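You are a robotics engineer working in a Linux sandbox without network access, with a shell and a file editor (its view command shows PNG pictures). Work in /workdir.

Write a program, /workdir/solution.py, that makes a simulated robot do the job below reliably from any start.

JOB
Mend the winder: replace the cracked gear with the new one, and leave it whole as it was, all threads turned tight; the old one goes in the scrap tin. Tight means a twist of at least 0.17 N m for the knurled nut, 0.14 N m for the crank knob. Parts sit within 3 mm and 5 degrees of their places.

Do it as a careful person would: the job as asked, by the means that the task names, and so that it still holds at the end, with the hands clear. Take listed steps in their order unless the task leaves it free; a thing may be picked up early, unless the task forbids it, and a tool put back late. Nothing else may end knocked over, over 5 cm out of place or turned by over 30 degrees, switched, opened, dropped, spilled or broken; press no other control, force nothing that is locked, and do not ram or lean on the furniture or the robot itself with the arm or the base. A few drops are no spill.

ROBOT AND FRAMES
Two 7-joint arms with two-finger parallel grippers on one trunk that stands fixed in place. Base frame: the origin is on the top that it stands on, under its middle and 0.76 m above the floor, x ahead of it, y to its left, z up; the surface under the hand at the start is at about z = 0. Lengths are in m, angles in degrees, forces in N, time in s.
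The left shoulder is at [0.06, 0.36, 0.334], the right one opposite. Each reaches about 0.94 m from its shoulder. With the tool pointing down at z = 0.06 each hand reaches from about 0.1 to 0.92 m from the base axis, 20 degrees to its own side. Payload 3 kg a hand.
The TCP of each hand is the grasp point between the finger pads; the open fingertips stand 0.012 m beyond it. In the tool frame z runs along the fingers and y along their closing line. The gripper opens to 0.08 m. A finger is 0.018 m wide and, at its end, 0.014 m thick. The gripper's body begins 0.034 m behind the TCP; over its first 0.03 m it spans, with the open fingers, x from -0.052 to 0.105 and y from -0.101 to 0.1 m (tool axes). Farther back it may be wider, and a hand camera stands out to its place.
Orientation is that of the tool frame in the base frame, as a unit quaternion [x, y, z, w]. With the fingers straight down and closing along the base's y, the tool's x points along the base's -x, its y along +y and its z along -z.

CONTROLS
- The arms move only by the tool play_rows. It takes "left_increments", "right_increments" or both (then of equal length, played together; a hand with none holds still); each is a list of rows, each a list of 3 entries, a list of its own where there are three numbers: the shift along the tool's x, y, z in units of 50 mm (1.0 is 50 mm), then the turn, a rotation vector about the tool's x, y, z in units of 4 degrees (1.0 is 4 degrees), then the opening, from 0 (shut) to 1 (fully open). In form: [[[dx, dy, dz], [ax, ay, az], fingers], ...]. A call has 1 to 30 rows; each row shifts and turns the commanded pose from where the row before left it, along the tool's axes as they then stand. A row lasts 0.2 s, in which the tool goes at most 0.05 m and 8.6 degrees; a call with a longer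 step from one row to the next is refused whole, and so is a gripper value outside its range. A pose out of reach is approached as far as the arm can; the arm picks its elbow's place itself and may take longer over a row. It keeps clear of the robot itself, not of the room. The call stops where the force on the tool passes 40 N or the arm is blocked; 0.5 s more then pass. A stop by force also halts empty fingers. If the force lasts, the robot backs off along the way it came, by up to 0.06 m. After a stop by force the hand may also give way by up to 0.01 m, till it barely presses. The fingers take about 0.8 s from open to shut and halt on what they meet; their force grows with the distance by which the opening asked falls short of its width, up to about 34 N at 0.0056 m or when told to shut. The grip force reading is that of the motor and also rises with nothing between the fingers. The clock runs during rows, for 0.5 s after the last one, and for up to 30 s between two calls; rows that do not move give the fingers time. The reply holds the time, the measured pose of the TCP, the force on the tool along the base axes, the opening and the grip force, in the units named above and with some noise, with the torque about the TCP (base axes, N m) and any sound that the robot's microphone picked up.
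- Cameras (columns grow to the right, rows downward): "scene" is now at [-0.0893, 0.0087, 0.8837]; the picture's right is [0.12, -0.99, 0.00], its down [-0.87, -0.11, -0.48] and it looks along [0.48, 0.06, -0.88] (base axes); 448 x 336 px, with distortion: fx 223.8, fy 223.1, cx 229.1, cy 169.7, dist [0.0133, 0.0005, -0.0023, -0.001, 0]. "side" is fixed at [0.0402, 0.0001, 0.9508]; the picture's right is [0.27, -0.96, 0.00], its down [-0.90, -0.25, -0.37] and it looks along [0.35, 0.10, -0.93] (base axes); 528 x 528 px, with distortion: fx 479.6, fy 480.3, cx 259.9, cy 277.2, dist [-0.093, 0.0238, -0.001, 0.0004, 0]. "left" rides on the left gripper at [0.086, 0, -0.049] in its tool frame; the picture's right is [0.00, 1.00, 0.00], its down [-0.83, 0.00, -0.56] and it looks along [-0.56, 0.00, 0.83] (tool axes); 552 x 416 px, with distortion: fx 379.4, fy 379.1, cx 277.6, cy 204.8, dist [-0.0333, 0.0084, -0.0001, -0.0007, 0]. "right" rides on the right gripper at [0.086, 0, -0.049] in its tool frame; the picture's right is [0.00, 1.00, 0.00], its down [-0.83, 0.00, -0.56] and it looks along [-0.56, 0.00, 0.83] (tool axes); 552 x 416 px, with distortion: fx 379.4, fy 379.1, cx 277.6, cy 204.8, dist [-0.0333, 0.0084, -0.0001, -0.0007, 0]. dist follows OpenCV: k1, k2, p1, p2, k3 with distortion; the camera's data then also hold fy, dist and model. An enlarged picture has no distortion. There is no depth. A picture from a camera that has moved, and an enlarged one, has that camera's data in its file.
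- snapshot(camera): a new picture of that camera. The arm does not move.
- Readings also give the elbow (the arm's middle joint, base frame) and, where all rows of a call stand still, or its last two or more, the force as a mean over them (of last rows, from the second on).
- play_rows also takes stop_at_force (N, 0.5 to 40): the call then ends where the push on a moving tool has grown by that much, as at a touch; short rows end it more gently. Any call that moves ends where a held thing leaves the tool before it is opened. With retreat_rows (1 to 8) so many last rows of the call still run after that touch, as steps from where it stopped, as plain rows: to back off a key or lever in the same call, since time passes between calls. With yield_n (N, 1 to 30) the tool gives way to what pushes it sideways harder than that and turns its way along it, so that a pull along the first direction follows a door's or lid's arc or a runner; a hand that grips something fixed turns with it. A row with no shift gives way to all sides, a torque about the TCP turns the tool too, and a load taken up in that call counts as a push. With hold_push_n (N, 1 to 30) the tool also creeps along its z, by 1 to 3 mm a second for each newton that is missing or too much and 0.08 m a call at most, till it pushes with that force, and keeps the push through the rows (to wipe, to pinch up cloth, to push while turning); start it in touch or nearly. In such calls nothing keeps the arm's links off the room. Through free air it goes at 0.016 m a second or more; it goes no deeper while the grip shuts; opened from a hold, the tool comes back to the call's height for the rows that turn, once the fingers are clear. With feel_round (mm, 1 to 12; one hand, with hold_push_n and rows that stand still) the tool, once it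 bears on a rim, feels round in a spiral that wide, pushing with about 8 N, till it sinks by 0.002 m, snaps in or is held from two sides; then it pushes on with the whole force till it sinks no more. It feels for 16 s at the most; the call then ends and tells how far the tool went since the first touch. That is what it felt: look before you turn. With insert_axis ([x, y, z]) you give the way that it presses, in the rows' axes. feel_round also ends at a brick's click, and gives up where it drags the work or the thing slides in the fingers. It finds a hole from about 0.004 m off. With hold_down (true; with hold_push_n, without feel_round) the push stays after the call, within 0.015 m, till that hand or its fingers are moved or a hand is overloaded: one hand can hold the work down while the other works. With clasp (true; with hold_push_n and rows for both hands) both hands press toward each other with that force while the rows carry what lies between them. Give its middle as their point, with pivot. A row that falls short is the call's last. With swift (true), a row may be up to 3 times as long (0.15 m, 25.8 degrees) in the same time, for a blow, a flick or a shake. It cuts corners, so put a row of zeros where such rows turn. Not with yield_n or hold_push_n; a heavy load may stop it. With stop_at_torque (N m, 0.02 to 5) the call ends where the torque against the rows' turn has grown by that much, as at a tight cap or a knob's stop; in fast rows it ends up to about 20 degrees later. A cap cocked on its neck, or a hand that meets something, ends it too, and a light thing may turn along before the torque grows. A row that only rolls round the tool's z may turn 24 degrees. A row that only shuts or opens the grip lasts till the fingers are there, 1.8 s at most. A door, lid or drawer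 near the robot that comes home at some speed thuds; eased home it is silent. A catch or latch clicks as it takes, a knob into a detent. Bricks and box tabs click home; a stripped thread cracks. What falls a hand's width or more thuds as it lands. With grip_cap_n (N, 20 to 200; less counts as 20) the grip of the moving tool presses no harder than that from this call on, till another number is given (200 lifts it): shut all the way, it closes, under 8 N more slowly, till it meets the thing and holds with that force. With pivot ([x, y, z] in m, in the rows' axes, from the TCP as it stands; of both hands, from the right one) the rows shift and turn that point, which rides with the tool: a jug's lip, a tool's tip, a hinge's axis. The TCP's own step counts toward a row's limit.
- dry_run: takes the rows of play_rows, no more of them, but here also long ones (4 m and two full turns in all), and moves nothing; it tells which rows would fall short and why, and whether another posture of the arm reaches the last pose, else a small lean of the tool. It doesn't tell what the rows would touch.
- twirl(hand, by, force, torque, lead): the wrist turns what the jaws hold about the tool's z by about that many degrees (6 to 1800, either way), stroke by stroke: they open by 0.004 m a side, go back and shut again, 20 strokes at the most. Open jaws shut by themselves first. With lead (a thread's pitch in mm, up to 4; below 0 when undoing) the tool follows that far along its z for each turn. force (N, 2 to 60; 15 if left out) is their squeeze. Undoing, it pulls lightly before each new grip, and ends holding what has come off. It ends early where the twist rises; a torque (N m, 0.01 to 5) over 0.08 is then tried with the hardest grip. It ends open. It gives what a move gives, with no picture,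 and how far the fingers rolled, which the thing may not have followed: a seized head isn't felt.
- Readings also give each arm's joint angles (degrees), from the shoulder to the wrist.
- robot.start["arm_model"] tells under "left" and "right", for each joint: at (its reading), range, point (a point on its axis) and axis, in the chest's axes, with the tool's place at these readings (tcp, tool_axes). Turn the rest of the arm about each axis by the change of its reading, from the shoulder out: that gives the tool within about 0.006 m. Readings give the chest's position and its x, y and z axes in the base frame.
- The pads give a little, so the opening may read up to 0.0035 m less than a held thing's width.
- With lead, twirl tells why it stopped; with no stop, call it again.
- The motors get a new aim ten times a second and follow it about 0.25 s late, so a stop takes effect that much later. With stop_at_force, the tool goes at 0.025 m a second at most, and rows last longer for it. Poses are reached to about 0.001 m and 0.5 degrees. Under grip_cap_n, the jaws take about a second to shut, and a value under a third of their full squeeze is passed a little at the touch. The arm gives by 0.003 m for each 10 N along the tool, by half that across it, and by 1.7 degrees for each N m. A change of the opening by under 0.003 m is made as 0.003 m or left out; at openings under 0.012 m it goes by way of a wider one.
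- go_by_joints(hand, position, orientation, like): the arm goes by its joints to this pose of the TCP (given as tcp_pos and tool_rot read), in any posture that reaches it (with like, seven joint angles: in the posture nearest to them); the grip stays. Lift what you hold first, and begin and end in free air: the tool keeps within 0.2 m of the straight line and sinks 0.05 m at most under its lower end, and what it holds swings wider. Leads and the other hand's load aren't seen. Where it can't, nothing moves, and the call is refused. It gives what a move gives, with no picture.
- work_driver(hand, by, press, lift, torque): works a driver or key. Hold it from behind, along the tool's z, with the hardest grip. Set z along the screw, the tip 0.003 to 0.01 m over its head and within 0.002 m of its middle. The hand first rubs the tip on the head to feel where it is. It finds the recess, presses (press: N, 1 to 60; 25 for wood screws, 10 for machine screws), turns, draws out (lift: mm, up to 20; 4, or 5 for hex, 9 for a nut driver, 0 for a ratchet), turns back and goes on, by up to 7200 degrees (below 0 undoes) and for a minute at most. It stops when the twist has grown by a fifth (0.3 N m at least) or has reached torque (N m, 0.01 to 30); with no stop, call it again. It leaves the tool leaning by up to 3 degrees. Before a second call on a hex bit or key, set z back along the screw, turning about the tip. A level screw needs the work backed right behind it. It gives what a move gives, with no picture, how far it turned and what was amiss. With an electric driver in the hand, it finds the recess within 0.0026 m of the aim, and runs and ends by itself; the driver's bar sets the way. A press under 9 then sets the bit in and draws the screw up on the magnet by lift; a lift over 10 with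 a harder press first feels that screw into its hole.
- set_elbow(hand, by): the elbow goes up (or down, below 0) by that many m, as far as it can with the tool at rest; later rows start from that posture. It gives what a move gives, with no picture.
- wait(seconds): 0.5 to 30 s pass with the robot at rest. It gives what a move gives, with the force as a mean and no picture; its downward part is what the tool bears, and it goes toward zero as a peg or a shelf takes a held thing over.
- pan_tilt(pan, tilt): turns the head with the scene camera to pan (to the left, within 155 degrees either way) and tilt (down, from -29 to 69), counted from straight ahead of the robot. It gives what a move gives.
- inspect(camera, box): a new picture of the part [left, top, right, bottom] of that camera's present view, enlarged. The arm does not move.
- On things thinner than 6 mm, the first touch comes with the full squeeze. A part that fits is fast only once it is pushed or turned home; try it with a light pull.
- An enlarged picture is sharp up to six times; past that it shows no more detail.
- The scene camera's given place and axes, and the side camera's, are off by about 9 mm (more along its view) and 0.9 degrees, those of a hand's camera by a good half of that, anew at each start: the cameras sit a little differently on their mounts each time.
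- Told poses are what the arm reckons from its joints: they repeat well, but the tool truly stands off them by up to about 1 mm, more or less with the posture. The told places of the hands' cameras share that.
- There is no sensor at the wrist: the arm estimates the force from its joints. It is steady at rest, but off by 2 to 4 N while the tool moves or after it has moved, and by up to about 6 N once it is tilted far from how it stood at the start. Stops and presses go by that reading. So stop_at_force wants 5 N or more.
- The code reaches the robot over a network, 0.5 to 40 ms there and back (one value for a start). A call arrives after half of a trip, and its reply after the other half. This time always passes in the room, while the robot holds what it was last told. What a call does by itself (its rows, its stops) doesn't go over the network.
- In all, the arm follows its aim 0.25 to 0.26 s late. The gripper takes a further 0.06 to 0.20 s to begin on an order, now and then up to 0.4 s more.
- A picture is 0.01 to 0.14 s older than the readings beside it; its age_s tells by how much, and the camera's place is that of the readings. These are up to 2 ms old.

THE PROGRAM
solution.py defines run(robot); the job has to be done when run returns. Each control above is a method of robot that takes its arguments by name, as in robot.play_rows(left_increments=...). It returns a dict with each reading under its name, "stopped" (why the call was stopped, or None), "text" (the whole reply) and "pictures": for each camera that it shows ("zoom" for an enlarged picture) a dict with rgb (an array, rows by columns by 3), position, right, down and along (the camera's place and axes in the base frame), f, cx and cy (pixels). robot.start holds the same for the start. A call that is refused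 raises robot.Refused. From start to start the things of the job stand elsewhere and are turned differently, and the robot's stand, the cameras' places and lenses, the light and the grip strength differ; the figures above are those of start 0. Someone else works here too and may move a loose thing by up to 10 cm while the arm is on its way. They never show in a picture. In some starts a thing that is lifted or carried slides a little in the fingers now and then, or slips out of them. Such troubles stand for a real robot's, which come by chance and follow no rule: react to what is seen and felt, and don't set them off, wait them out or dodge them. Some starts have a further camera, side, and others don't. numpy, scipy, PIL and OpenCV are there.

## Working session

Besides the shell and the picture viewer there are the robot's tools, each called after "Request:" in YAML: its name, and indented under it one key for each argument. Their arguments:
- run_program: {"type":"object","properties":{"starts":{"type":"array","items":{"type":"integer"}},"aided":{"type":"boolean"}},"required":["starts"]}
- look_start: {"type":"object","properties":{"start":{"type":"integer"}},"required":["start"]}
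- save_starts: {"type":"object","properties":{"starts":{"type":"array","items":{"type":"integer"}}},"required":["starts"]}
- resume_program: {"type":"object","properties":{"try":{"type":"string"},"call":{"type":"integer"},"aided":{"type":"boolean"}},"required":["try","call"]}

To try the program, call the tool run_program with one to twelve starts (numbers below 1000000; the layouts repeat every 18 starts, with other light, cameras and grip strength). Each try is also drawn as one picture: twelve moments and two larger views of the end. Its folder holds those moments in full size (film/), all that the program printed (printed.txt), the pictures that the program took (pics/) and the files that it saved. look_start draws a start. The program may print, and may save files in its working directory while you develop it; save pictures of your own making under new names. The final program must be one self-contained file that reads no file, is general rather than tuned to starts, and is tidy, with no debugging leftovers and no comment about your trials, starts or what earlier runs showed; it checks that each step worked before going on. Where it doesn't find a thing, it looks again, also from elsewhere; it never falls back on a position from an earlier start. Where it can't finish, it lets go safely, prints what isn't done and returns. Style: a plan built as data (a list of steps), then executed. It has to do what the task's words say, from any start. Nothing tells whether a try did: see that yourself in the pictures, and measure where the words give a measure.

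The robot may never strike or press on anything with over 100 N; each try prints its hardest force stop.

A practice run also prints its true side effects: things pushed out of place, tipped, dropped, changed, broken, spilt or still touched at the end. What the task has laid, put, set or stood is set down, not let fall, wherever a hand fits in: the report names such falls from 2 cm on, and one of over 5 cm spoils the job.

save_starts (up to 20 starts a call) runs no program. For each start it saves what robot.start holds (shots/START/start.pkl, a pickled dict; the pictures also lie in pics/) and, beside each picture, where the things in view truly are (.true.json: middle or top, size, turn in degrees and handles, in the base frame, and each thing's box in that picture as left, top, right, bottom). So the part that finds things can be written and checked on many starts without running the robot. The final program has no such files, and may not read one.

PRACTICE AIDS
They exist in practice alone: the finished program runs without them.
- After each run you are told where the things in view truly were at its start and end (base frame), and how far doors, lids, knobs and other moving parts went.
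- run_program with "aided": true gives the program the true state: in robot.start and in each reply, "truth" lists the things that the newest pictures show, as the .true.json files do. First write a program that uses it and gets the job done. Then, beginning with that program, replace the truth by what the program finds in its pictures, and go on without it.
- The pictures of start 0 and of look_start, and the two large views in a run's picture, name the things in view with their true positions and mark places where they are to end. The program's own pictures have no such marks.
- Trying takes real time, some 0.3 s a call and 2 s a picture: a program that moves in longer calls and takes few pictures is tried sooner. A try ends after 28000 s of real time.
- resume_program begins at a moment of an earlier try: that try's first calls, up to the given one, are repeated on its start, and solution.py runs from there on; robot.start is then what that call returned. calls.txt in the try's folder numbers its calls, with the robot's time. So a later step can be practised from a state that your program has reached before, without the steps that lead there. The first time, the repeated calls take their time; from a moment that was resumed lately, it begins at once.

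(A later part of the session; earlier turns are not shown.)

```bash
cd /workdir && cat src/70_steps*
```

```text
# ---------------------------------------------------------------- the steps

PITCH, THREAD_LENGTH = 0.001, 0.006
REGRIP = 0.009      # the fingers open by this much between two strokes
SPINNING = 0.08     # a part that resists with less twist (N m) than this is not down yet
TWIST_MARGIN = 0.05
TIN_BOTTOM = 0.004
LEFT_HAND_AWAY, LEFT_POSTURE = np.array([0.4, 0.62, 0.443, 0, 0]), [25, -40, -47, 124, -28, 86, -12]
# The calibration's stances, in the winder's frame: far ones first, then near the right nut.
FAR_LOOKS = [(0, -0.10, 0.25, 0, 0), (0, -0.12, 0.25, 90, 0), (0, -0.10, 0.25, 180, 0)]
NEAR_LOOKS = [(0, -0.132, 0.12, 200, 0), (0, -0.132, 0.12, 140, 0), (0, -0.165, 0.13, 90, 22), (0, -0.132, 0.12, 70, 0),
              (0, -0.132, 0.12, 0, 0), (-0.035, -0.132, 0.12, 0, -18)]


def clear_left_hand(hand):
    arm = Arm(hand.robot, "left")
    arm.move(at_height(arm.stance, LEFT_HAND_AWAY[2])).play()
    arm.go_like(LEFT_HAND_AWAY, LEFT_POSTURE)


def scene_views(robot):
    yield View(robot.start["pictures"]["scene"])
    for pan in (0, 20, -20):
        robot.pan_tilt(pan=pan, tilt=60)
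        yield View(robot.snapshot(camera="scene")["pictures"]["scene"])


def find_winder(hand):
    """Find the mat, and the winder on it, roughly with the head's camera."""
    bench, steps = hand.bench, np.linspace(-0.035, 0.035, 25)
    for view in scene_views(hand.robot):
        found = find_mat(view)
        if found:
            mat, bench.mat_half, island = found
            bench.set_winder(frame(z=MAT_THICKNESS) @ island)
            trials = [bench.base.pose @ frame(yaw=half + turn) for half in (0, 180) for turn in range(-4, 5, 2)]
            view.map_edges(1.0)
            pose, merit = rank([view], bench.assembly(bench.base.pose), trials, lattice(steps, steps, [0]))
            if merit > 0.3:
                bench.set_winder(pose)
                bench.mat = frame(z=MAT_THICKNESS) @ mat
                return
    raise Trouble("the winder is nowhere to be seen")


def calibrate_camera(hand):
    """Calibrate the hand camera's mount, and place the winder exactly, from views all round it."""
    bench, views = hand.bench, []
    marks = [bench.things[name] for name in ("plate", "right nut", "left nut")]
    for looks, margin, reach in ((FAR_LOOKS, 0.3, 0.02), (NEAR_LOOKS, 0.02, 0.006)):
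        for *point, yaw, tilt in looks:
            with suppress(OutOfReach):
                hand.travel(np.r_[moved(bench.base.pose, point), yaw + bench.yaw, tilt], opening=0.08)
                views.append(hand.photograph(moved(marks[1].pose, cloud(NUT)), margin))
                if len(views) == 1:
                    whole = bench.assembly(bench.base.pose)
                    place_winder(bench, capture(views[0], whole, bench.base.pose, 0.045, np.arange(-5, 5.1)))
        for view in views:
            view.others = bench.scene(*marks)
        shape = bench.assembly(bench.base.pose, marks)
        hand.mount, pose, support = calibrate(views, hand.mount, shape, bench.base.pose, reach)
        place_winder(bench, pose)
    if len(views) < 6 or support < GLIMPSED:
        raise Trouble("the camera could not be calibrated")


def place_winder(bench, pose):
    """Take a better pose of the winder, and with it of the mat that was seen round it."""
    bench.mat = frame(*place_of(pose) - place_of(bench.base.pose)) @ bench.mat
    bench.set_winder(frame(*place_of(pose), yaw_of(pose)))


def find(hand, thing):
    if thing.pose is None:
        hand.search(thing)


def room_to_turn(hand, part, stance):
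    """The yaws between which the hand can turn a threaded part."""
    low, high = np.clip(np.array(part.thread.room) + hand.bench.yaw, *YAWS)
    while high - low > 50:
        if not hand.arm.reaches(at_yaw(stance, low - 10)):
            low += 15
        elif not hand.arm.reaches(at_yaw(stance, high + 10)):
            high -= 15
        else:
            return low, high
    raise OutOfReach(f"the wrist has no room to turn the {part.name}")


def unscrew(hand, part):
    """Turn a part up its thread, stroke by stroke, until it follows a light pull; it ends in the fingers."""
    arm, stance = hand.arm, hand.approach(part)
    seat = hand.bench.seat_of(part)[2, 3] + part.hold.height * MM
    low, high = room_to_turn(hand, part, stance)
    while stance[2] < seat + part.entry * MM:
        arm.move(at_yaw(stance, low), turn=SPIN).grip(0)
        stance = raised(stance, PITCH * (high - low) / 360)
        arm.move(at_yaw(stance, high), turn=SPIN).play(free=False, grip_cap_n=FULL_GRIP)
        if not hand.pinches():
            raise Trouble(f"the fingers have lost the {part.name}")
        if stance[2] > seat + THREAD_LENGTH - PITCH:
            before = arm.height
            arm.move(raised(arm.stance, 0.0035)).rest().play(free=False)
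            if arm.height - before > 0.0015:
                part.pose = frame(*stance_of(arm.tool)[:3] - UP * part.hold.height * MM)
                hand.take_hold(part)
                return
            arm.move(at_yaw(stance, high))
        arm.grip(hand.width + REGRIP)
    raise Trouble(f"the {part.name} does not come off its thread")


def grasp(hand, part):
    """Get a part into the fingers, off its thread if it is on one."""
    if not part.mounted:
        hand.stand_up(part)
        hand.pick(part)
    elif part.thread:
        unscrew(hand, part)
    else:
        hand.pick(part)
        part.turn = yaw_of(inverse(hand.bench.things[part.bearer].pose) @ part.pose)


def take_off(hand, part):
    """Take a part off the winder and stand it on the mat."""
    if part.mounted:
        grasp(hand, part)
        hand.lift()
        if part.thread:
            hand.arm.move(at_yaw(hand.arm.stance, part.hold.yaw + hand.bench.yaw), turn=SPIN).play()
        hand.park()
    hand.stand_up(part)


def scrap(hand, gear, tin):
    """Lay the old gear in the tin; the new one is to go in turned as that one was."""
    bench = hand.bench
    if not bench.in_tin(gear) or hand.stance_round(gear) is not None:
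        hand.expect(tin, hand.look_closely(tin))
        grasp(hand, gear)
        hand.lift()
        hand.set_down(moved(tin.pose, (0, 0, TIN_BOTTOM)), gear.hold.yaw + bench.yaw)
    if not bench.in_tin(gear):
        raise Trouble("the cracked gear is not in the tin")
    bench.things["new gear"].turn = gear.turn


def align_winder(hand):
    """Measure how the winder is turned, from where its two studs stand."""
    bench, ends = hand.bench, []
    for stud in (bench.things["left stud"], bench.things["right stud"]):
        hand.expect(stud, hand.look_closely(stud))
        ends.append(stud.pose[:2, 3].copy())
    across, along = ends[0] - ends[1]
    pose = frame(*np.mean(ends, 0), bench.floor, np.degrees(np.arctan2(-across, along)))
    bench.shift_winder(pose @ inverse(bench.base.pose))


def put_on(hand, part):
    """Set a part on its bearer; a threaded one is turned until its thread takes."""
    bench = hand.bench
    if part.mounted and (part.thread or bench.is_seated(part)):
        return
    take_off(hand, part)
    bearer = bench.things[part.bearer]
    if bearer is bench.base:
        align_winder(hand)
    yaw = part.hold.yaw + bench.yaw
    over = moved(bench.seat_of(part), (0, 0, part.hold.height * MM + HOVER))
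    hand.travel(np.r_[over, yaw, part.hold.tilt], opening=0.08)
    hand.expect(bearer, hand.examine(bearer))
    hand.pick(part)
    hand.lift()
    goal = hand.facing(bench.seat_of(part), yaw, part.period)
    hand.travel(hand.stance_for(goal))
    if hand.has_slid() and (hand.sag or part.thread or abs(hand.stance_for(goal)[4] - part.hold.tilt) > 8):
        raise Trouble(f"the {part.name} has slid in the fingers")
    hand.let_go(start_thread(hand, goal, yaw) if part.thread else hand.fit_on(goal, 0.0015))
    hand.expect(part, hand.examine(part))
    if not (part.thread or bench.is_seated(part)):
        raise Trouble(f"the {part.name} is not in its place")


def start_thread(hand, goal, yaw):
    """Set the held part on its thread and give it a first stroke; returns the pose that it went to."""
    arm, part = hand.arm, hand.held
    low, high = room_to_turn(hand, part, arm.stance)
    hand.descend(raised(hand.stance_for(goal), part.entry * MM + 0.004), 0, 8)
    goal = hand.facing(goal, high, 1)
    arm.move(at_height(hand.stance_for(goal), arm.stance[2]), turn=SPIN).play()
    seat, goal = goal[2, 3], hand.fit_on(goal, THREAD_LENGTH + 0.0013)
    if part.two_faced and goal[2, 3] < seat + 0.002:
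        hand.in_hand, hand.as_seen = (overturned(part.shape, pose) for pose in (hand.in_hand, hand.as_seen))
        part.mounted, part.upset = False, True
        raise Trouble(f"the {part.name} slides past its thread, so it has to be turned over")
    arm.move(raised(at_yaw(arm.stance, low), -0.001 - PITCH * (high - low) / 360), turn=SPIN).play(free=False)
    arm.grip(hand.width + REGRIP).move(at_yaw(arm.stance, yaw), turn=SPIN)
    return goal


def felt_twist(hand, start, end, squeeze):
    """One stroke from start to end; returns the twist that the part resists with, as it goes when let go."""
    arm = hand.arm
    arm.move(start, turn=SPIN).grip(0).move(end, turn=SPIN).rest(3).play(free=False, grip_cap_n=squeeze)
    held = arm.reading("moment")[2]
    arm.grip(hand.width + REGRIP).rest(3).play(free=False)
    return held - arm.reading("moment")[2]


def screw_home(hand, part):
    """Run a part down its thread with a light grip, then tighten it in short strokes, measuring the twist."""
    put_on(hand, part)
    bench, arm, stance = hand.bench, hand.arm, hand.approach(part)
    seat = bench.seat_of(part)[2, 3] + part.hold.height * MM
    low, high = room_to_turn(hand, part, stance)

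    def run_down(stance, press):
        lower = at_height(stance, max(stance[2] - PITCH * (high - low) / 360, seat))
        arm.move(at_yaw(stance, high), turn=SPIN).grip(0).move(raised(at_yaw(lower, low), -press), turn=SPIN)
        arm.grip(hand.width + REGRIP).play(free=False, grip_cap_n=LIGHT_GRIP)
        return lower

    while stance[2] > seat:
        stance = run_down(stance, 0.0007 if stance[2] > seat + 0.002 else 0)
    stance, twists, wanted = at_height(stance, seat), [0], part.thread.twist + TWIST_MARGIN
    for count in range(24):
        start, squeeze = low + 10 + count * 7 % 40, FIRM_GRIP if count < 10 else FULL_GRIP
        twists.append(felt_twist(hand, at_yaw(stance, start), at_yaw(stance, start - 6), squeeze))
        twist = sorted(twists)[-2]        # the highest that two strokes bear out
        if twist > wanted:
            break
        if twists[-1] < SPINNING:
            run_down(stance, 0)
    back = at_yaw(stance, part.hold.yaw + bench.yaw)
    arm.move(back, turn=SPIN).play()
    arm.move(raised(back, HOVER)).rest().play()
    hand.expect(part, hand.examine(part))
    if not bench.is_seated(part) or twist < SPINNING + TWIST_MARGIN:
        take_off(hand, part)
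        raise Trouble(f"the {part.name} does not run true on its thread")
    if twist <= wanted:
        raise Trouble(f"the {part.name} does not come tight")
    print(f"the {part.name} holds a twist of {twist:.2f} N m")


def turn_back(hand, crank):
    """Fitting the parts may have turned the gears: lead the crank by its handle back to where it stood."""
    bench, arm = hand.bench, hand.arm

    def at_handle(pose):
        return np.r_[moved(pose, np.array(HANDLE) * MM), yaw_of(pose), 0]

    for _ in range(3):
        hand.travel(raised(at_handle(crank.pose), HOVER), opening=0.034)
        hand.expect(crank, hand.examine(crank))
        error = wrapped(yaw_of(crank.pose) - bench.yaw - crank.turn)
        if abs(error) < 2:
            return
        if hand.descend(at_handle(crank.pose), 0.004, 8) > 0.0015:
            raise Trouble("the fingers met something on their way to the crank's handle")
        arm.grip(0).play(free=False, grip_cap_n=LIGHT_GRIP)
        crank.pose = crank.pose @ frame(yaw=-error)
        arm.move(at_handle(crank.pose), 0.001).rest().grip(0.034).play(free=False)
    raise Trouble("the crank does not turn back")


def withdraw(hand):
    hand.travel(at_height(hand.arm.stance, 0.26), opening=0.08)


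PLAN = [
    (clear_left_hand,),
    (find_winder,),
    (calibrate_camera,),
    (find, "tin"),
    (find, "new gear"),
    (take_off, "cone"),
    (take_off, "knob"),
    (take_off, "crank"),
    (take_off, "right nut"),
    (take_off, "left nut"),
    (take_off, "plate"),
    (scrap, "cracked gear", "tin"),
    (put_on, "new gear"),
    (put_on, "plate"),
    (put_on, "left nut"),
    (screw_home, "left nut"),
    (put_on, "right nut"),
    (screw_home, "right nut"),
    (put_on, "crank"),
    (put_on, "knob"),
    (screw_home, "knob"),
    (put_on, "cone"),
    (turn_back, "crank"),
    (withdraw,),
]


# ---------------------------------------------------------------- carrying out the plan

ATTEMPTS = 10


def describe(step):
    return " ".join([step[0].__name__.replace("_", " "), *step[1:2]])


def get_clear(hand):
    """Draw the hand up from the work, with the part that it holds unless that is gone or sits on the winder."""
    arm = hand.arm
    arm.rows = []
    if hand.held:
        arm.rest(3).play(free=False)
        if hand.held.mounted or not hand.holds_on():
            hand.held.missing = True
            hand.give_up(arm.tool @ hand.in_hand)
    with suppress(OutOfReach):
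        if hand.held:
            hand.lift()
        elif arm.stance[2] < 0.2:
            arm.grip(arm.reading("opening") + 0.008).move(raised(arm.stance, HOVER), GENTLE).play(stop_at_force=15)


def get_ready(hand, trouble):
    """Begin a try at a step with an easy arm, empty fingers and nothing missing, after whatever trouble."""
    bench = hand.bench
    if trouble:
        get_clear(hand)
        for part in bench.things.values():
            part.missing |= part.upset and part is not hand.held and not bench.in_tin(part)
    if bench.mat is not None and (isinstance(trouble, OutOfReach) or hand.is_twisted()):
        hand.untwist()
    if hand.held:
        hand.park()
    for thing in bench.things.values():
        if thing.missing:
            hand.search(thing)


def attempt(hand, step):
    """Carry out a step, recovering from its troubles; tells whether it got done."""
    trouble = None
    for _ in range(ATTEMPTS):
        try:
            get_ready(hand, trouble)
            step[0](hand, *[hand.bench.things[name] for name in step[1:]])
            return True
        except (Trouble, hand.robot.Refused) as error:
            trouble = error
            print(f"{describe(step)}: {trouble}")
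    return False


def stand_down(hand):
    """Give up safely: put down whatever is still held, if need be on what is right below, and withdraw."""
    with suppress(Trouble, hand.robot.Refused):
        get_clear(hand)
        if hand.held:
            hand.park()
    with suppress(Trouble, hand.robot.Refused):
        if hand.held:
            hand.descend(at_height(hand.arm.stance, hand.bench.floor), 0.03, 6)
            hand.let_go(hand.arm.tool @ hand.in_hand)
        if hand.bench.mat is not None:
            withdraw(hand)


def run(robot):
    hand = Hand(robot, Bench())
    for number, step in enumerate(PLAN):
        if not attempt(hand, step):
            stand_down(hand)
            print("not done:", ", ".join(map(describe, PLAN[number:])))
            return
    print("the winder is mended")
```

```bash
cd /workdir && cat src/60_hand*
```

```text
# ---------------------------------------------------------------- moving and seeing

HOVER = 0.06        # the hand looks at a part from this far above its grasp
SLACK = 0.011       # and comes at it this much wider than the part
PROMISING = 0.15    # the merit of a rough pose that is worth a closer look
GLIMPSED = 0.3      # the support with which the winder as a whole counts as seen
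RECOGNISED = 0.42   # that for a single thing where it is expected
MADE_OUT = 0.56     # that for a part that may lie in any way
CERTAIN = 0.75      # and that which leaves no room for a look-alike
EASY_POSTURE = [65, 35, 0, 100, 0, 50, 50]
HAND_POINTS = np.vstack([cloud(HAND), *(points for low, high in (solid.rings for solid in HAND)
                                        for points in np.linspace(low[0][::4], high[0][::4], 10))])
WRIST_POINTS = 0.11 * np.array([point for point in lattice(*[np.linspace(-1, 1, 31)] * 2, [0]) if point @ point < 1])


def hand_points(opening):
    return np.vstack([HAND_POINTS, cloud(fingers(opening))])


def room_taken(stance, body):
    """Where some points of the hand are at a stance, with the wrist's underside, which bulges toward the shoulder."""
    wrist = wrist_at(stance)
    toward = (SHOULDER - wrist[:2]) / np.linalg.norm(SHOULDER - wrist[:2])
    return np.vstack([moved(tool_at(stance), body), WRIST_POINTS + wrist + np.r_[0.06 * toward, -0.065]])


class Scout:
    """The right hand as it moves over the bench and looks about, with whatever it holds."""

    def __init__(self, robot, bench):
        self.robot, self.bench, self.arm = robot, bench, Arm(robot, "right")
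        self.camera = View(robot.start["pictures"]["right"])
        self.mount = inverse(self.arm.tool) @ self.camera.pose
        self.held = self.in_hand = self.width = None
        self.sag = 0.0      # how much lower than noted the held part may hang

    def body(self, opening):
        """Points on the hand and on what it holds, in the tool's frame."""
        points = hand_points(opening)
        return np.vstack([points, moved(self.in_hand, cloud(self.held.shape))]) if self.held else points

    def route(self, goal, *then, opening=0.05):
        """The corners of a low, clear way to a stance, or to as near above it as is safe.

        None if the arm cannot follow it, and go on from there to the further stances.
        """
        bench, start, width = self.bench, self.arm.stance, self.held and self.width
        relief, body = bench.relief(0.012, 0.03, self.held), self.body(width or 0.08)

        def lifted(corners):
            way = []
            for leg in zip(corners, corners[1:]):
                path = [leg[0], *between(*leg, 0.01, 6)]
                height = self.sag + max(relief.depth(room_taken(at_height(each, 0), body)) for each in path)
                way += [at_height(corner, max(corner[2], height)) for corner in leg]
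            return way

        depth = bench.relief(0.004, 0.022, self.held).depth(room_taken(goal, self.body(width or opening)))
        end = raised(goal, max(depth + 0.008 + self.sag, 0))
        low, outward = min(start[2], goal[2]), [0.1, 0, 0, 0, 0]
        swung, shifted = np.r_[start[:2], low, goal[3:]], np.r_[goal[:2], low, start[3:]]
        out, back = at_height(start, low) + outward, at_height(goal, low) + outward
        for choices in ([[], [swung], [shifted]], [[out], [back], [(out + back) / 2], [out, back]]):
            ways = [lifted([start, *corners, goal]) for corners in choices]
            for way in sorted(ways, key=lambda way: max(corner[2] for corner in way) + 0.002 * len(way)):
                if self.arm.reaches(*way, end, *then):
                    return [*way, end]
        return None

    def travel(self, *goals, opening=None):
        """Go to the first of some stances that there is a way to."""
        opening = opening or self.arm.opening
        corners = next(filter(None, (self.route(goal, opening=opening) for goal in goals)), None)
        if corners is None:
            raise OutOfReach("the arm finds no way")
        pace = LADEN if self.held else BRISK
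        self.arm.move(corners[0], pace)
        self.arm.opening = opening
        for corner in corners[1:]:
            if not np.allclose(corner, self.arm.stance):
                self.arm.move(corner, pace)
        self.arm.rest().play()

    def is_twisted(self):
        """Work close to the trunk can wind the shoulder round, or flip the wrist."""
        return (np.abs(self.arm.reading("joint angles") - EASY_POSTURE)[:6:2] > [65, 70, 90]).any()

    def untwist(self):
        """Bring the arm back into its easy posture, high over the winder."""
        arm, over = self.arm, np.r_[self.bench.base.pose[:2, 3] + [0.02, -0.15], 0.36]
        try:
            self.travel(*[np.r_[over + [ahead, 0, 0], yaw, 0] for ahead in (0, 0.1) for yaw in (60, arm.stance[3])])
        except OutOfReach:
            with suppress(OutOfReach):
                arm.move(at_height(arm.stance, over[2]), LADEN).play()
        for yaw in (60, 150, -20) if arm.height > 0.3 else ():
            with suppress(self.robot.Refused):
                arm.go_like(np.r_[over, yaw, 0], [*EASY_POSTURE[:6], EASY_POSTURE[6] - yaw])
                return

    def descend(self, stance, slow, force, beyond=0.0):
        """Go straight down to a stance or beyond, creeping from slow above it; tells how far above a touch came."""
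        arm = self.arm
        arm.move(at_height(stance, arm.stance[2]))
        arm.move(at_height(stance, min(arm.stance[2], stance[2] + slow)), GENTLE).move(raised(stance, -beyond), CREEP)
        arm.play(stop_at_force=force)
        return arm.height - stance[2]

    def photograph(self, points=None, margin=0.0):
        """A picture of all that the camera sees, or enlarged on some points and a margin round them."""
        tool, size = self.arm.tool, np.array(self.camera.rgb.shape[1::-1])
        middle, half = size / 2, size / 2
        if points is not None:
            corners = (points[::5, None] + lattice([-margin, margin], [-margin, margin], [0])).reshape(-1, 3)
            pixels = np.clip(self.camera.pixels(corners, tool @ self.mount), 0, size)
            half = size * np.clip((np.ptp(pixels, axis=0) / size).max(), 1 / 6, 1) / 2
            middle = np.clip(middle_of(pixels), half, size - half)
        box = [int(each) for each in np.r_[middle - half, middle + half]]
        picture = self.robot.inspect(camera="right", box=box)["pictures"]["zoom"]
        return View(picture, tool, self.mount, fingers(self.arm.reading("opening") + MM))

    def register(self, view, origin, reaches, *without):
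        """Measure where the winder stands by now, and from afar how it is turned; tells whether it was seen."""
        bench, fits = self.bench, []
        freedom = np.array([0.02, 0.02, 0.0001, 0.02, 0.02, 0.5 if max(reaches) > 0.012 else 0.02])
        firm = [thing for thing in bench.mounted() if thing not in without]
        view.others, whole = bench.scene(*firm), bench.assembly(origin, firm)
        for pose, reach in product([origin], reaches):
            while reach > 0.012:
                pose, reach = capture(view, whole, pose, reach, np.linspace(-200, 200, 13) * reach), reach / 5
            fits.append(refine([view], whole, capture(view, whole, pose, reach), freedom))
        pose, support = best_of(fits, 1)[0]
        if support >= GLIMPSED:
            bench.shift_winder(pose @ inverse(origin))
        return support >= GLIMPSED

    def examine(self, thing, reach=0.006):
        """Measure a thing's pose afresh, and the winder's if it sits on that; tells whether it is there."""
        bench, shape = self.bench, thing.shape
        view = self.photograph(moved(thing.pose, cloud(shape)), max(0.012, 0.03 - radius_of(shape)))
        if thing is bench.base:
            return self.register(view, thing.pose, [reach])
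        if thing.mounted and self.register(view, thing.pose, [reach], thing):
            reach = 0.003
        view.others = bench.scene(thing)
        if thing.upset:
            pose, freedom = capture(view, shape, thing.pose, 0.003), freedom_of(shape, 0.0005, 0.0005, 1)
        elif thing.mounted and thing.thread:
            pose = capture(view, shape, bench.seat_of(thing) @ frame(z=0.005), 0.006, ways=[UP])
            freedom = freedom_of(shape, 0.0003, 0.01)
        else:
            turns = turns_within(shape, min(thing.period / 2, 0.6 / radius_of(shape)), 1.5 * MM)
            pose = capture(view, shape, thing.pose, reach, turns)
            freedom = freedom_of(shape, upright=0.0003 if thing.mounted or thing.soft else 0.00005, lean=thing.wobble)
        pose, support = refine([view], shape, pose, freedom, (3, 2, *SPANS) if thing.soft else SPANS)
        if support < RECOGNISED:
            return False
        thing.tints = [*thing.tints[-60:], *view.tints_of(shape, pose)]
        if not (thing.mounted or thing.upset):
            pose[2, 3] = thing.pose[2, 3]
        thing.pose = pose if thing.upset or thing.wobble > 1 else frame(*place_of(pose), yaw_of(pose))
        return True

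    def hover_over(self, thing, *yaws):
        """Go to where the camera sees a loose thing well, at the first of some yaws that is in reach."""
        points, height = moved(thing.pose, cloud(thing.shape)), radius_of(thing.shape) * (1.7 if thing.upset else 1.2)
        over = np.r_[middle_of(points)[:2], points[:, 2].max() + max(HOVER, height)]
        self.travel(*[np.r_[over, wrist_yaw(yaw), tilt] for tilt in (0, 20) for yaw in yaws], opening=0.08)

    def make_out(self, part):
        """Fit a part that may lie in any way near its pose to views from three sides; tells whether it is there."""
        bench, points, views = self.bench, moved(part.pose, cloud(part.shape)), []
        reach = max(0.02, 0.6 * radius_of(part.shape))
        for yaw in sorted((0, 105, 210), key=lambda yaw: abs(yaw - self.arm.stance[3])):
            with suppress(OutOfReach):
                self.hover_over(part, yaw, yaw + 30, yaw - 30)
                views.append(self.photograph(points, reach + 0.005))
                views[-1].others = bench.scene(part)
        if not views:
            return False
        found = best_of(scan(views, part, (frame(*middle_of(points)), (reach, reach, 0.012)), bench.ground(part)), 4)
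        poses = [part.pose, *(pose for pose, _ in found)]
        if bench.off_seat(part)[0] < 0.015:
            poses.append(bench.seat_of(part))
        pose, support = polish(views, part, poses)
        twin = overturned(part.shape, pose)
        if RECOGNISED < support < CERTAIN and 180 in part.rests and not bench.is_sunk(part, twin):
            pose, support = best_of([(pose, support), polish(views, part, [twin])], 1)[0]
        if support >= MADE_OUT:
            mistaken = part.two_faced and pose[:3, 2] @ part.pose[:3, 2] < 0
            part.pose = overturned(part.shape, pose) if mistaken else pose
            bench.settle_on_bearer(part)
        return support >= MADE_OUT

    def look_closely(self, thing, yaw=0):
        """Measure a loose thing's pose from above it; tells whether it is there."""
        if thing.upset:
            return self.make_out(thing)
        with suppress(OutOfReach):
            self.hover_over(thing, yaw, yaw + 60, yaw - 60, yaw + 180)
            return self.examine(thing, 0.012)
        return False

    def expect(self, thing, seen):
        if not seen:
            thing.missing = True
            raise Trouble(f"the {thing.name} is not to be seen where it should be")

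    def sightings(self, thing, last):
        """Rough poses of a thing, each with a yaw to look from: below its last pose, then all over the bench."""
        bench, ground, nearest = self.bench, self.bench.ground(thing), -self.bench.mat_half[1]
        if last is not None:
            points, nearest = moved(last, cloud(thing.shape)), moved(inverse(bench.mat), place_of(last))[1]
            yield frame(z=min((ground(points) - points[:, 2]).max(), 0)) @ last, 0
        area = bench.mat @ frame(x=-0.04), np.r_[bench.mat_half + [0.06, 0.1], 0]
        for yaw, ahead in ((90, 0.05), (0, 0.0), (180, 0.0)):
            for along in sorted(np.linspace(-0.7, 0.7, 4) * bench.mat_half[1], key=lambda each: abs(each - nearest)):
                with suppress(OutOfReach):
                    self.travel(np.r_[moved(bench.mat, (0.02, along - ahead, 0.23)), yaw + bench.yaw, 20], opening=0.08)
                    view = self.photograph()
                    view.others = bench.scene(thing)
                    found = [(pose, merit) for pose, merit in scan([view], thing, area, ground) if merit > PROMISING
                             and within([bench.backdrop()], moved(pose, cloud(thing.shape))).mean() < 0.3]
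                    yield from ((pose, yaw) for pose, _ in best_of(found, 2))

    def search(self, thing):
        """Find a thing that is missing."""
        bench = self.bench
        if thing.mounted:
            self.travel(np.r_[moved(bench.base.pose, (0, 0, 0.3)), bench.yaw, 0], opening=0.08)
            thing.missing = not self.register(self.photograph(), bench.base.pose, (0.01, 0.04, 0.1))
            if thing.missing:
                raise Trouble("the winder is nowhere to be seen")
            if not thing.hold:
                return
        last, upset = thing.pose, thing.pose is not None and thing.hold is not None
        thing.mounted, thing.upset, thing.missing = False, upset, True
        for pose, yaw in self.sightings(thing, last):
            thing.pose = pose
            if self.look_closely(thing, yaw):
                thing.missing = False
                return
            thing.pose = last
        raise Trouble(f"the {thing.name} is nowhere to be seen")


# ---------------------------------------------------------------- handling

PADS = lattice(np.linspace(-9, 9, 7), np.arange(-40, 40.1, 0.25), np.linspace(-8, 12, 6)) * MM
SLIDE_FREEDOM = np.array([0.003, 0.0003, 0.005, 1, 5, 5])
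SAG = 0.03          # a part can slide this far without leaving the fingers


def span_of(part, tool):
    """The width of a part between the pads, and how far its middle lies off theirs."""
    across = PADS[within([(part.shape, part.pose)], moved(tool, PADS)), 1]
    low, high = across.min(initial=0), across.max(initial=0)
    return high - low, (low + high) / 2


def skew_of(in_hand):
    """The turn by which flat jaws bring a part's axis square to their closing line, or along it."""
    axis = in_hand[:3, 2]
    goal = axis * ([0, 1, 0] if abs(axis[1]) > 0.7 else [1, 0, 1])
    return np.degrees(np.cross(axis, goal) / np.linalg.norm(goal))


def squared(in_hand):
    pinch = frame(z=PINCH)
    return turned(pinch, skew_of(in_hand)) @ inverse(pinch) @ in_hand


def righting(in_hand):
    """The hand's tilt that brings a held part most nearly upright, and the lean that is left."""
    tilt = np.clip(np.degrees(np.arctan2(in_hand[0, 2], -in_hand[2, 2])), *TILTS)
    return tilt, lean_of(tool_at(np.r_[0, 0, 0, 0, tilt]) @ in_hand)
< truncated lines 279-314 >
... 0]))
    return [stance for _, stance in sorted(ranked, key=lambda each: each[0])
            if not any((np.abs(stance - miss) < [0.007, 0.007, 0.007, 20, 20]).all() for miss in part.misses)]


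class Hand(Scout):
    """The right hand as it takes parts and puts them down."""

    as_seen = None

    def stance_round(self, part, *without):
        """The best stance in which to take a part that is clear of all things and in reach; None if none is."""
        bench, hold = self.bench, part.hold
        if part.mounted:
            yaw = hold.yaw + (yaw_of(part.pose) if hold.keyed else bench.yaw)
            return np.r_[moved(part.pose, (0, 0, hold.height * MM)), yaw, hold.tilt]
        floor, unreached = min(moved(part.pose, cloud(part.shape))[:, 2].min() - bench.floor, 0), []
        reliefs = [bench.relief(margin, floor, part, *without) for margin in (0.003, 0.001)]
        for relief, stance in product(reliefs, grasps(part, part.spot[2] + bench.yaw)):
            opening = span_of(part, tool_at(stance))[0] + SLACK
            body = room_taken(stance, hand_points(opening))
            rise = max(relief.depth(body) + 0.0005, 0)
            stance, posture = raised(stance, rise), tuple(stance[3:])
            if opening > 0.08 or rise > (0.0035 if part.upset else 0.0006) or posture in unreached:
                continue
            if span_of(part, tool_at(raised(stance, 0.002)))[0] > 0.006 and not brushes(part, body + UP * rise):
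                if self.route(raised(stance, HOVER), stance):
                    return stance
                unreached.append(posture)
        return None

    def approach(self, part):
        """Look at a part and bring the open fingers round it."""
        stance = self.stance_round(part)
        for _ in range(3):
            if stance is None:
                break
            self.travel(raised(stance, HOVER), opening=span_of(part, tool_at(stance))[0] + SLACK)
            self.expect(part, self.examine(part))
            before, stance = stance, self.stance_round(part)
            if stance is not None and np.abs(stance - before)[3:].max() < 8:
                self.width = span_of(part, tool_at(stance))[0]
                if part.upset:
                    part.misses += (stance,)
                if self.descend(stance, 0.004, 8) > (0.007 if part.upset else 0.0015):
                    raise Trouble(f"the fingers met something on their way to the {part.name}")
                return stance
        raise OutOfReach(f"the hand cannot get at the {part.name}")

    def pinches(self):
        return -0.0035 < self.arm.reading("opening") - self.width < 0.002

    def holds_on(self):
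        """Whether the part is still in the fingers; if their opening has changed, it may hang anyhow."""
        if not self.pinches():
            self.width, self.sag = self.arm.reading("opening"), SAG
        return self.width > 0.005

    def view_of_held(self, part, guess):
        return self.photograph(moved(self.arm.tool @ guess, cloud(part.shape)), 0.008)

    def gauge(self, view, part, guess):
        """The pose of a part between the fingers, in the tool's frame, and its support."""
        pinch = frame(z=PINCH)
        shape = [Placed(part.shape, inverse(pinch) @ guess)]
        pose = capture(view, shape, view.tool @ pinch, 0.006, ways=view.tool[:3, [0, 2]].T)
        spin = 0.001 if is_round(part.shape) else 1
        pose, support = refine([view], shape, pose, SLIDE_FREEDOM * [1, 1, 1, 1, 1, spin])
        return inverse(view.tool) @ pose @ inverse(pinch) @ guess, support

    def take_hold(self, part):
        """Note how a part sits in the shut fingers."""
        tool = self.arm.tool
        if part.upset and abs(self.arm.reading("opening") - self.width) < 0.006:
            self.width = self.arm.reading("opening")
        if not self.pinches():
            raise Trouble(f"the fingers did not shut on the {part.name}")
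        in_hand = squared(frame(y=-span_of(part, tool)[1]) @ inverse(tool) @ part.pose)
        seen, support = self.gauge(self.view_of_held(part, in_hand), part, in_hand)
        self.as_seen = seen if support >= RECOGNISED else in_hand
        self.held, self.in_hand = part, in_hand @ frame(yaw=yaw_of(inverse(in_hand) @ self.as_seen))

    def has_slid(self):
        """Look whether the held part has slid in the fingers, and note how it sits by now."""
        part = self.held
        if not self.holds_on():
            raise Trouble(f"the {part.name} has slipped out of the fingers")
        view = self.view_of_held(part, self.as_seen)
        seen, support = self.gauge(view, part, self.as_seen)
        self.sag = 0.0 if support >= RECOGNISED else SAG
        if self.sag:
            return True
        shift, turn = map(np.linalg.norm, change_between(self.as_seen, seen))
        if support_of([view], part.shape, view.tool @ self.as_seen) > support - 0.05 or (shift < 0.0008 and turn < 1):
            return False
        self.in_hand, self.as_seen = self.in_hand @ inverse(self.as_seen) @ seen, seen
        return True

    def lift(self):
        """Draw the held part straight up, clear of what it sat on; if it sticks, leave it."""
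        arm, part, start = self.arm, self.held, self.arm.stance
        if arm.move(raised(start, part.entry * MM + 0.003), GENTLE).play(stop_at_force=15):
            arm.move(start, CREEP).play(stop_at_force=25)
            self.let_go(arm.tool @ self.in_hand)
            part.missing = True
            raise Trouble(f"the {part.name} did not come up freely")
        part.mounted, part.misses = False, ()

    def pick(self, part):
        self.approach(part)
        self.arm.grip(0).play(free=False, grip_cap_n=FULL_GRIP)
        self.take_hold(part)

    def stance_for(self, goal):
        return stance_of(goal @ inverse(self.in_hand))

    def facing(self, goal, yaw, period):
        """The goal, turned by whole periods so that the hand's yaw comes nearest to the one given."""
        return goal @ frame(yaw=period * round(wrapped(yaw - self.stance_for(goal)[3]) / period))

    def lower(self, stance, slow):
        """Let the held part down until it bears; tells how far above a stance that is."""
        gap = self.descend(stance, slow, 6, 0.004)
        if not self.pinches():
            raise Trouble(f"the {self.held.name} has slipped")
        return gap

    def rub(self, reach):
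        """Press the held part lightly on what it has met, and circle and rock it so that it finds its way in."""
        arm = self.arm
        middle, rock = raised(arm.stance, -0.0012), min(np.degrees(reach / radius_of(self.held.shape)) + 0.4, 4)
        for share in np.linspace(0, 1, 28):
            offset = polar(reach * min(0.4 + share, 1), 900 * share)
            arm.move(middle + np.r_[offset, 0, rock * np.sin(np.radians(1440 * share)), 0])
        arm.move(middle).play(free=False)

    def fit_on(self, goal, play):
        """Work the held part down on its bearer, to within play of a goal; returns the pose that it went to."""
        part = self.held
        turns = [side * angle for angle in np.arange(6, part.doubt + 1, 6) for side in (1, -1)]
        for turn, reach in [(0, 0.001), (0, 0.0016), *((turn, 0.0012) for turn in turns), (0, 0.0022)]:
            trial = goal @ frame(yaw=turn)
            gap = self.lower(self.stance_for(trial), part.entry * MM + 0.002)
            if gap > play:
                self.rub(reach)
                gap = self.lower(self.stance_for(trial), part.entry * MM + 0.002)
            if gap <= play:
                part.mounted = True
                return trial @ frame(z=max(gap, 0))
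            self.arm.move(raised(self.arm.stance, 0.002)).play()
        raise Trouble(f"the {part.name} does not go down on the {part.bearer}")

    def give_up(self, pose):
        """Note that the held part is no longer in hand, but at a pose."""
        self.held.pose, self.held, self.sag = pose, None, 0.0

    def let_go(self, pose):
        self.give_up(pose)
        self.arm.grip(self.width + SLACK).move(raised(self.arm.stance, HOVER)).rest().play()

    def stance_to_set(self, place, yaw):
        """The stance in which the held part comes down on a place, as upright as the hand can set it."""
        stance = np.r_[0, 0, 0, yaw, righting(self.in_hand)[0]]
        tool = tool_at(stance)
        stance[:3] = place - np.r_[(tool @ self.in_hand)[:2, 3], moved(tool, self.body(self.width))[:, 2].min()]
        return stance

    def free_spot(self, part):
        """The place on the mat, nearest to the part's spot, to leave it and take it again; and the hand's yaw."""
        bench, (across, along, first) = self.bench, part.spot
        relief, body = bench.relief(0.004, -0.02, part), self.body(self.width + SLACK)
        shifts = lattice(np.arange(-30, 31), np.arange(-60, 61), [0]) * 0.008
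        shifts = shifts[np.argsort(np.linalg.norm(shifts, axis=1), kind="stable")]
        places = moved(bench.base.pose, shifts + np.array([across, along, 0]) * MM)
        places = places[bench.on_mat(places, 0.04 if part.upset else 0.018)]
        for yaw in np.clip(wrist_yaw(first + bench.yaw + np.array([0, 180, 90, -90])), *YAWS):
            over, tried = self.stance_to_set(np.zeros(3), yaw), []
            for place in places[np.linalg.norm((places + wrist_at(over))[:, :2] - SHOULDER, axis=1) > CRAMPED]:
                stance = over + np.r_[place, 0, 0]
                if len(tried) > 7:
                    break
                near_miss = any(np.linalg.norm(place - each) < 0.02 for each in tried)
                if near_miss or relief.depth(room_taken(stance, body)) > 0:
                    continue
                left = replace(part, pose=frame(*place, yaw_of(tool_at(stance) @ self.in_hand)), upset=False)
                if not within(bench.shunned, moved(left.pose, cloud(part.shape)), 0.008).any():
                    if self.route(stance, stance) and self.stance_round(left) is not None:
                        return place, yaw
                    tried.append(place)
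        raise OutOfReach(f"there is no room for the {part.name}")

    def set_down(self, place, yaw):
        """Carry the held part to a place on the mat or in the tin, and leave it there."""
        part = self.held
        self.travel(self.stance_to_set(place, yaw))
        self.has_slid()
        stance, doubt = self.stance_to_set(place, yaw), 0.008 + self.sag
        if self.lower(stance, doubt) > doubt and self.lower(stance, doubt) > doubt:
            raise Trouble(f"something is in the way where the {part.name} should go")
        pose = tool_at(stance) @ self.in_hand
        part.upset = part.upset or self.sag > 0 or lean_of(pose) > UPRIGHT
        self.let_go(pose if part.upset else frame(*place, yaw_of(pose)))
        if part.upset:
            self.expect(part, self.make_out(part))
            self.bench.settle_on_mat(part)
        else:
            self.expect(part, self.examine(part))

    def park(self):
        """Leave the held part on the mat; a place where that fails is not tried again."""
        place, yaw = self.free_spot(self.held)
        try:
            self.set_down(place, yaw)
        except Trouble:
            if self.held and self.pinches():
                self.bench.shunned.append(([Solid((0, 22), (50, 22))], frame(*place)))
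            raise

    def way_out(self, part):
        """A free shift along the ground into the open, if possible to where a part can be taken."""
        bench, points = self.bench, moved(part.pose, cloud(part.shape))
        close, wide = (bench.relief(margin, -0.02, part) for margin in (0, 0.025))

        def crowding(relief, shift):
            return np.mean(relief.under(points + shift) > points[:, 2] + 0.002)

        shifts = [np.r_[polar(reach, angle), 0] for reach in (0.02, 0.04) for angle in range(0, 360, 30)]
        shifts.sort(key=lambda shift: (max(crowding(close, shift * share) for share in (0, 0.3, 0.6, 1)),
                                       crowding(wide, shift) + np.mean(~bench.on_mat(points + shift))))
        return next((shift for shift in shifts[:10]
                     if self.stance_round(replace(part, pose=frame(*shift) @ part.pose)) is not None), shifts[0])

    def drag(self, part):
        """Draw a part that is hemmed in toward the open, with the shut fingertips pressed on its top."""
        arm, relief, shift = self.arm, self.bench.relief(0.002, -0.02, part), self.way_out(part)
        points = moved(part.pose, np.array([(0, 0, part.hold.height), *part.hold.others]) * MM)
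        for lead, point, yaw in product((0, 0.008), points, wrist_yaw(np.arange(0, 360, 15))):
            start = np.r_[point[:2] + shift[:2] / np.linalg.norm(shift) * lead, top_of(part, point) + FINGERTIP, yaw, 0]
            path = [start + np.r_[shift * share, 0, 0] for share in (0, 0.5, 1)]
            clear = all(relief.depth(room_taken(each, hand_points(0))) < -0.002 for each in path)
            if clear and YAWS[0] < yaw < YAWS[1] and self.route(start, *path, opening=0.002):
                self.travel(start, opening=0.002)
                self.descend(start, 0.006, 6, 0.006)
                pressed = raised(arm.stance, -0.0025)
                with suppress(OutOfReach):
                    arm.move(pressed, CREEP).move(pressed + path[-1] - start, 0.003).play(stop_at_force=25)
                arm.move(raised(arm.stance, HOVER)).play()
                part.pose, part.misses = frame(*shift) @ part.pose, ()
                self.expect(part, self.make_out(part))
                return
        raise OutOfReach(f"the hand cannot reach the top of the {part.name}")

    def make_room(self, part):
        """Move a loose part that keeps the hand from another out of the way; failing that, drag the other out."""
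        for other in self.bench.loose():
            if other is part or np.linalg.norm(place_of(other.pose) - place_of(part.pose)) > 0.2:
                continue
            stance = self.stance_round(part, other)
            if stance is not None and self.stance_round(other) is not None:
                self.bench.shunned.append((HAND + fingers(0.06), tool_at(stance)))
                self.shift(other)
                return
        self.drag(part)

    def shift(self, part):
        """Pick a loose part up and park it afresh."""
        self.pick(part)
        self.lift()
        self.park()

    def stand_up(self, part):
        """Get a loose part to stand upright on the mat, where it can be taken by its proper hold."""
        if len(part.misses) > 2:
            self.drag(part)
        for _ in range(8):
            free = self.stance_round(part) is not None
            if not part.upset:
                part.upset = not free
                if free:
                    return
            elif free:
                self.shift(part)
            else:
                self.make_room(part)
        raise Trouble(f"the {part.name} does not stand up")
```

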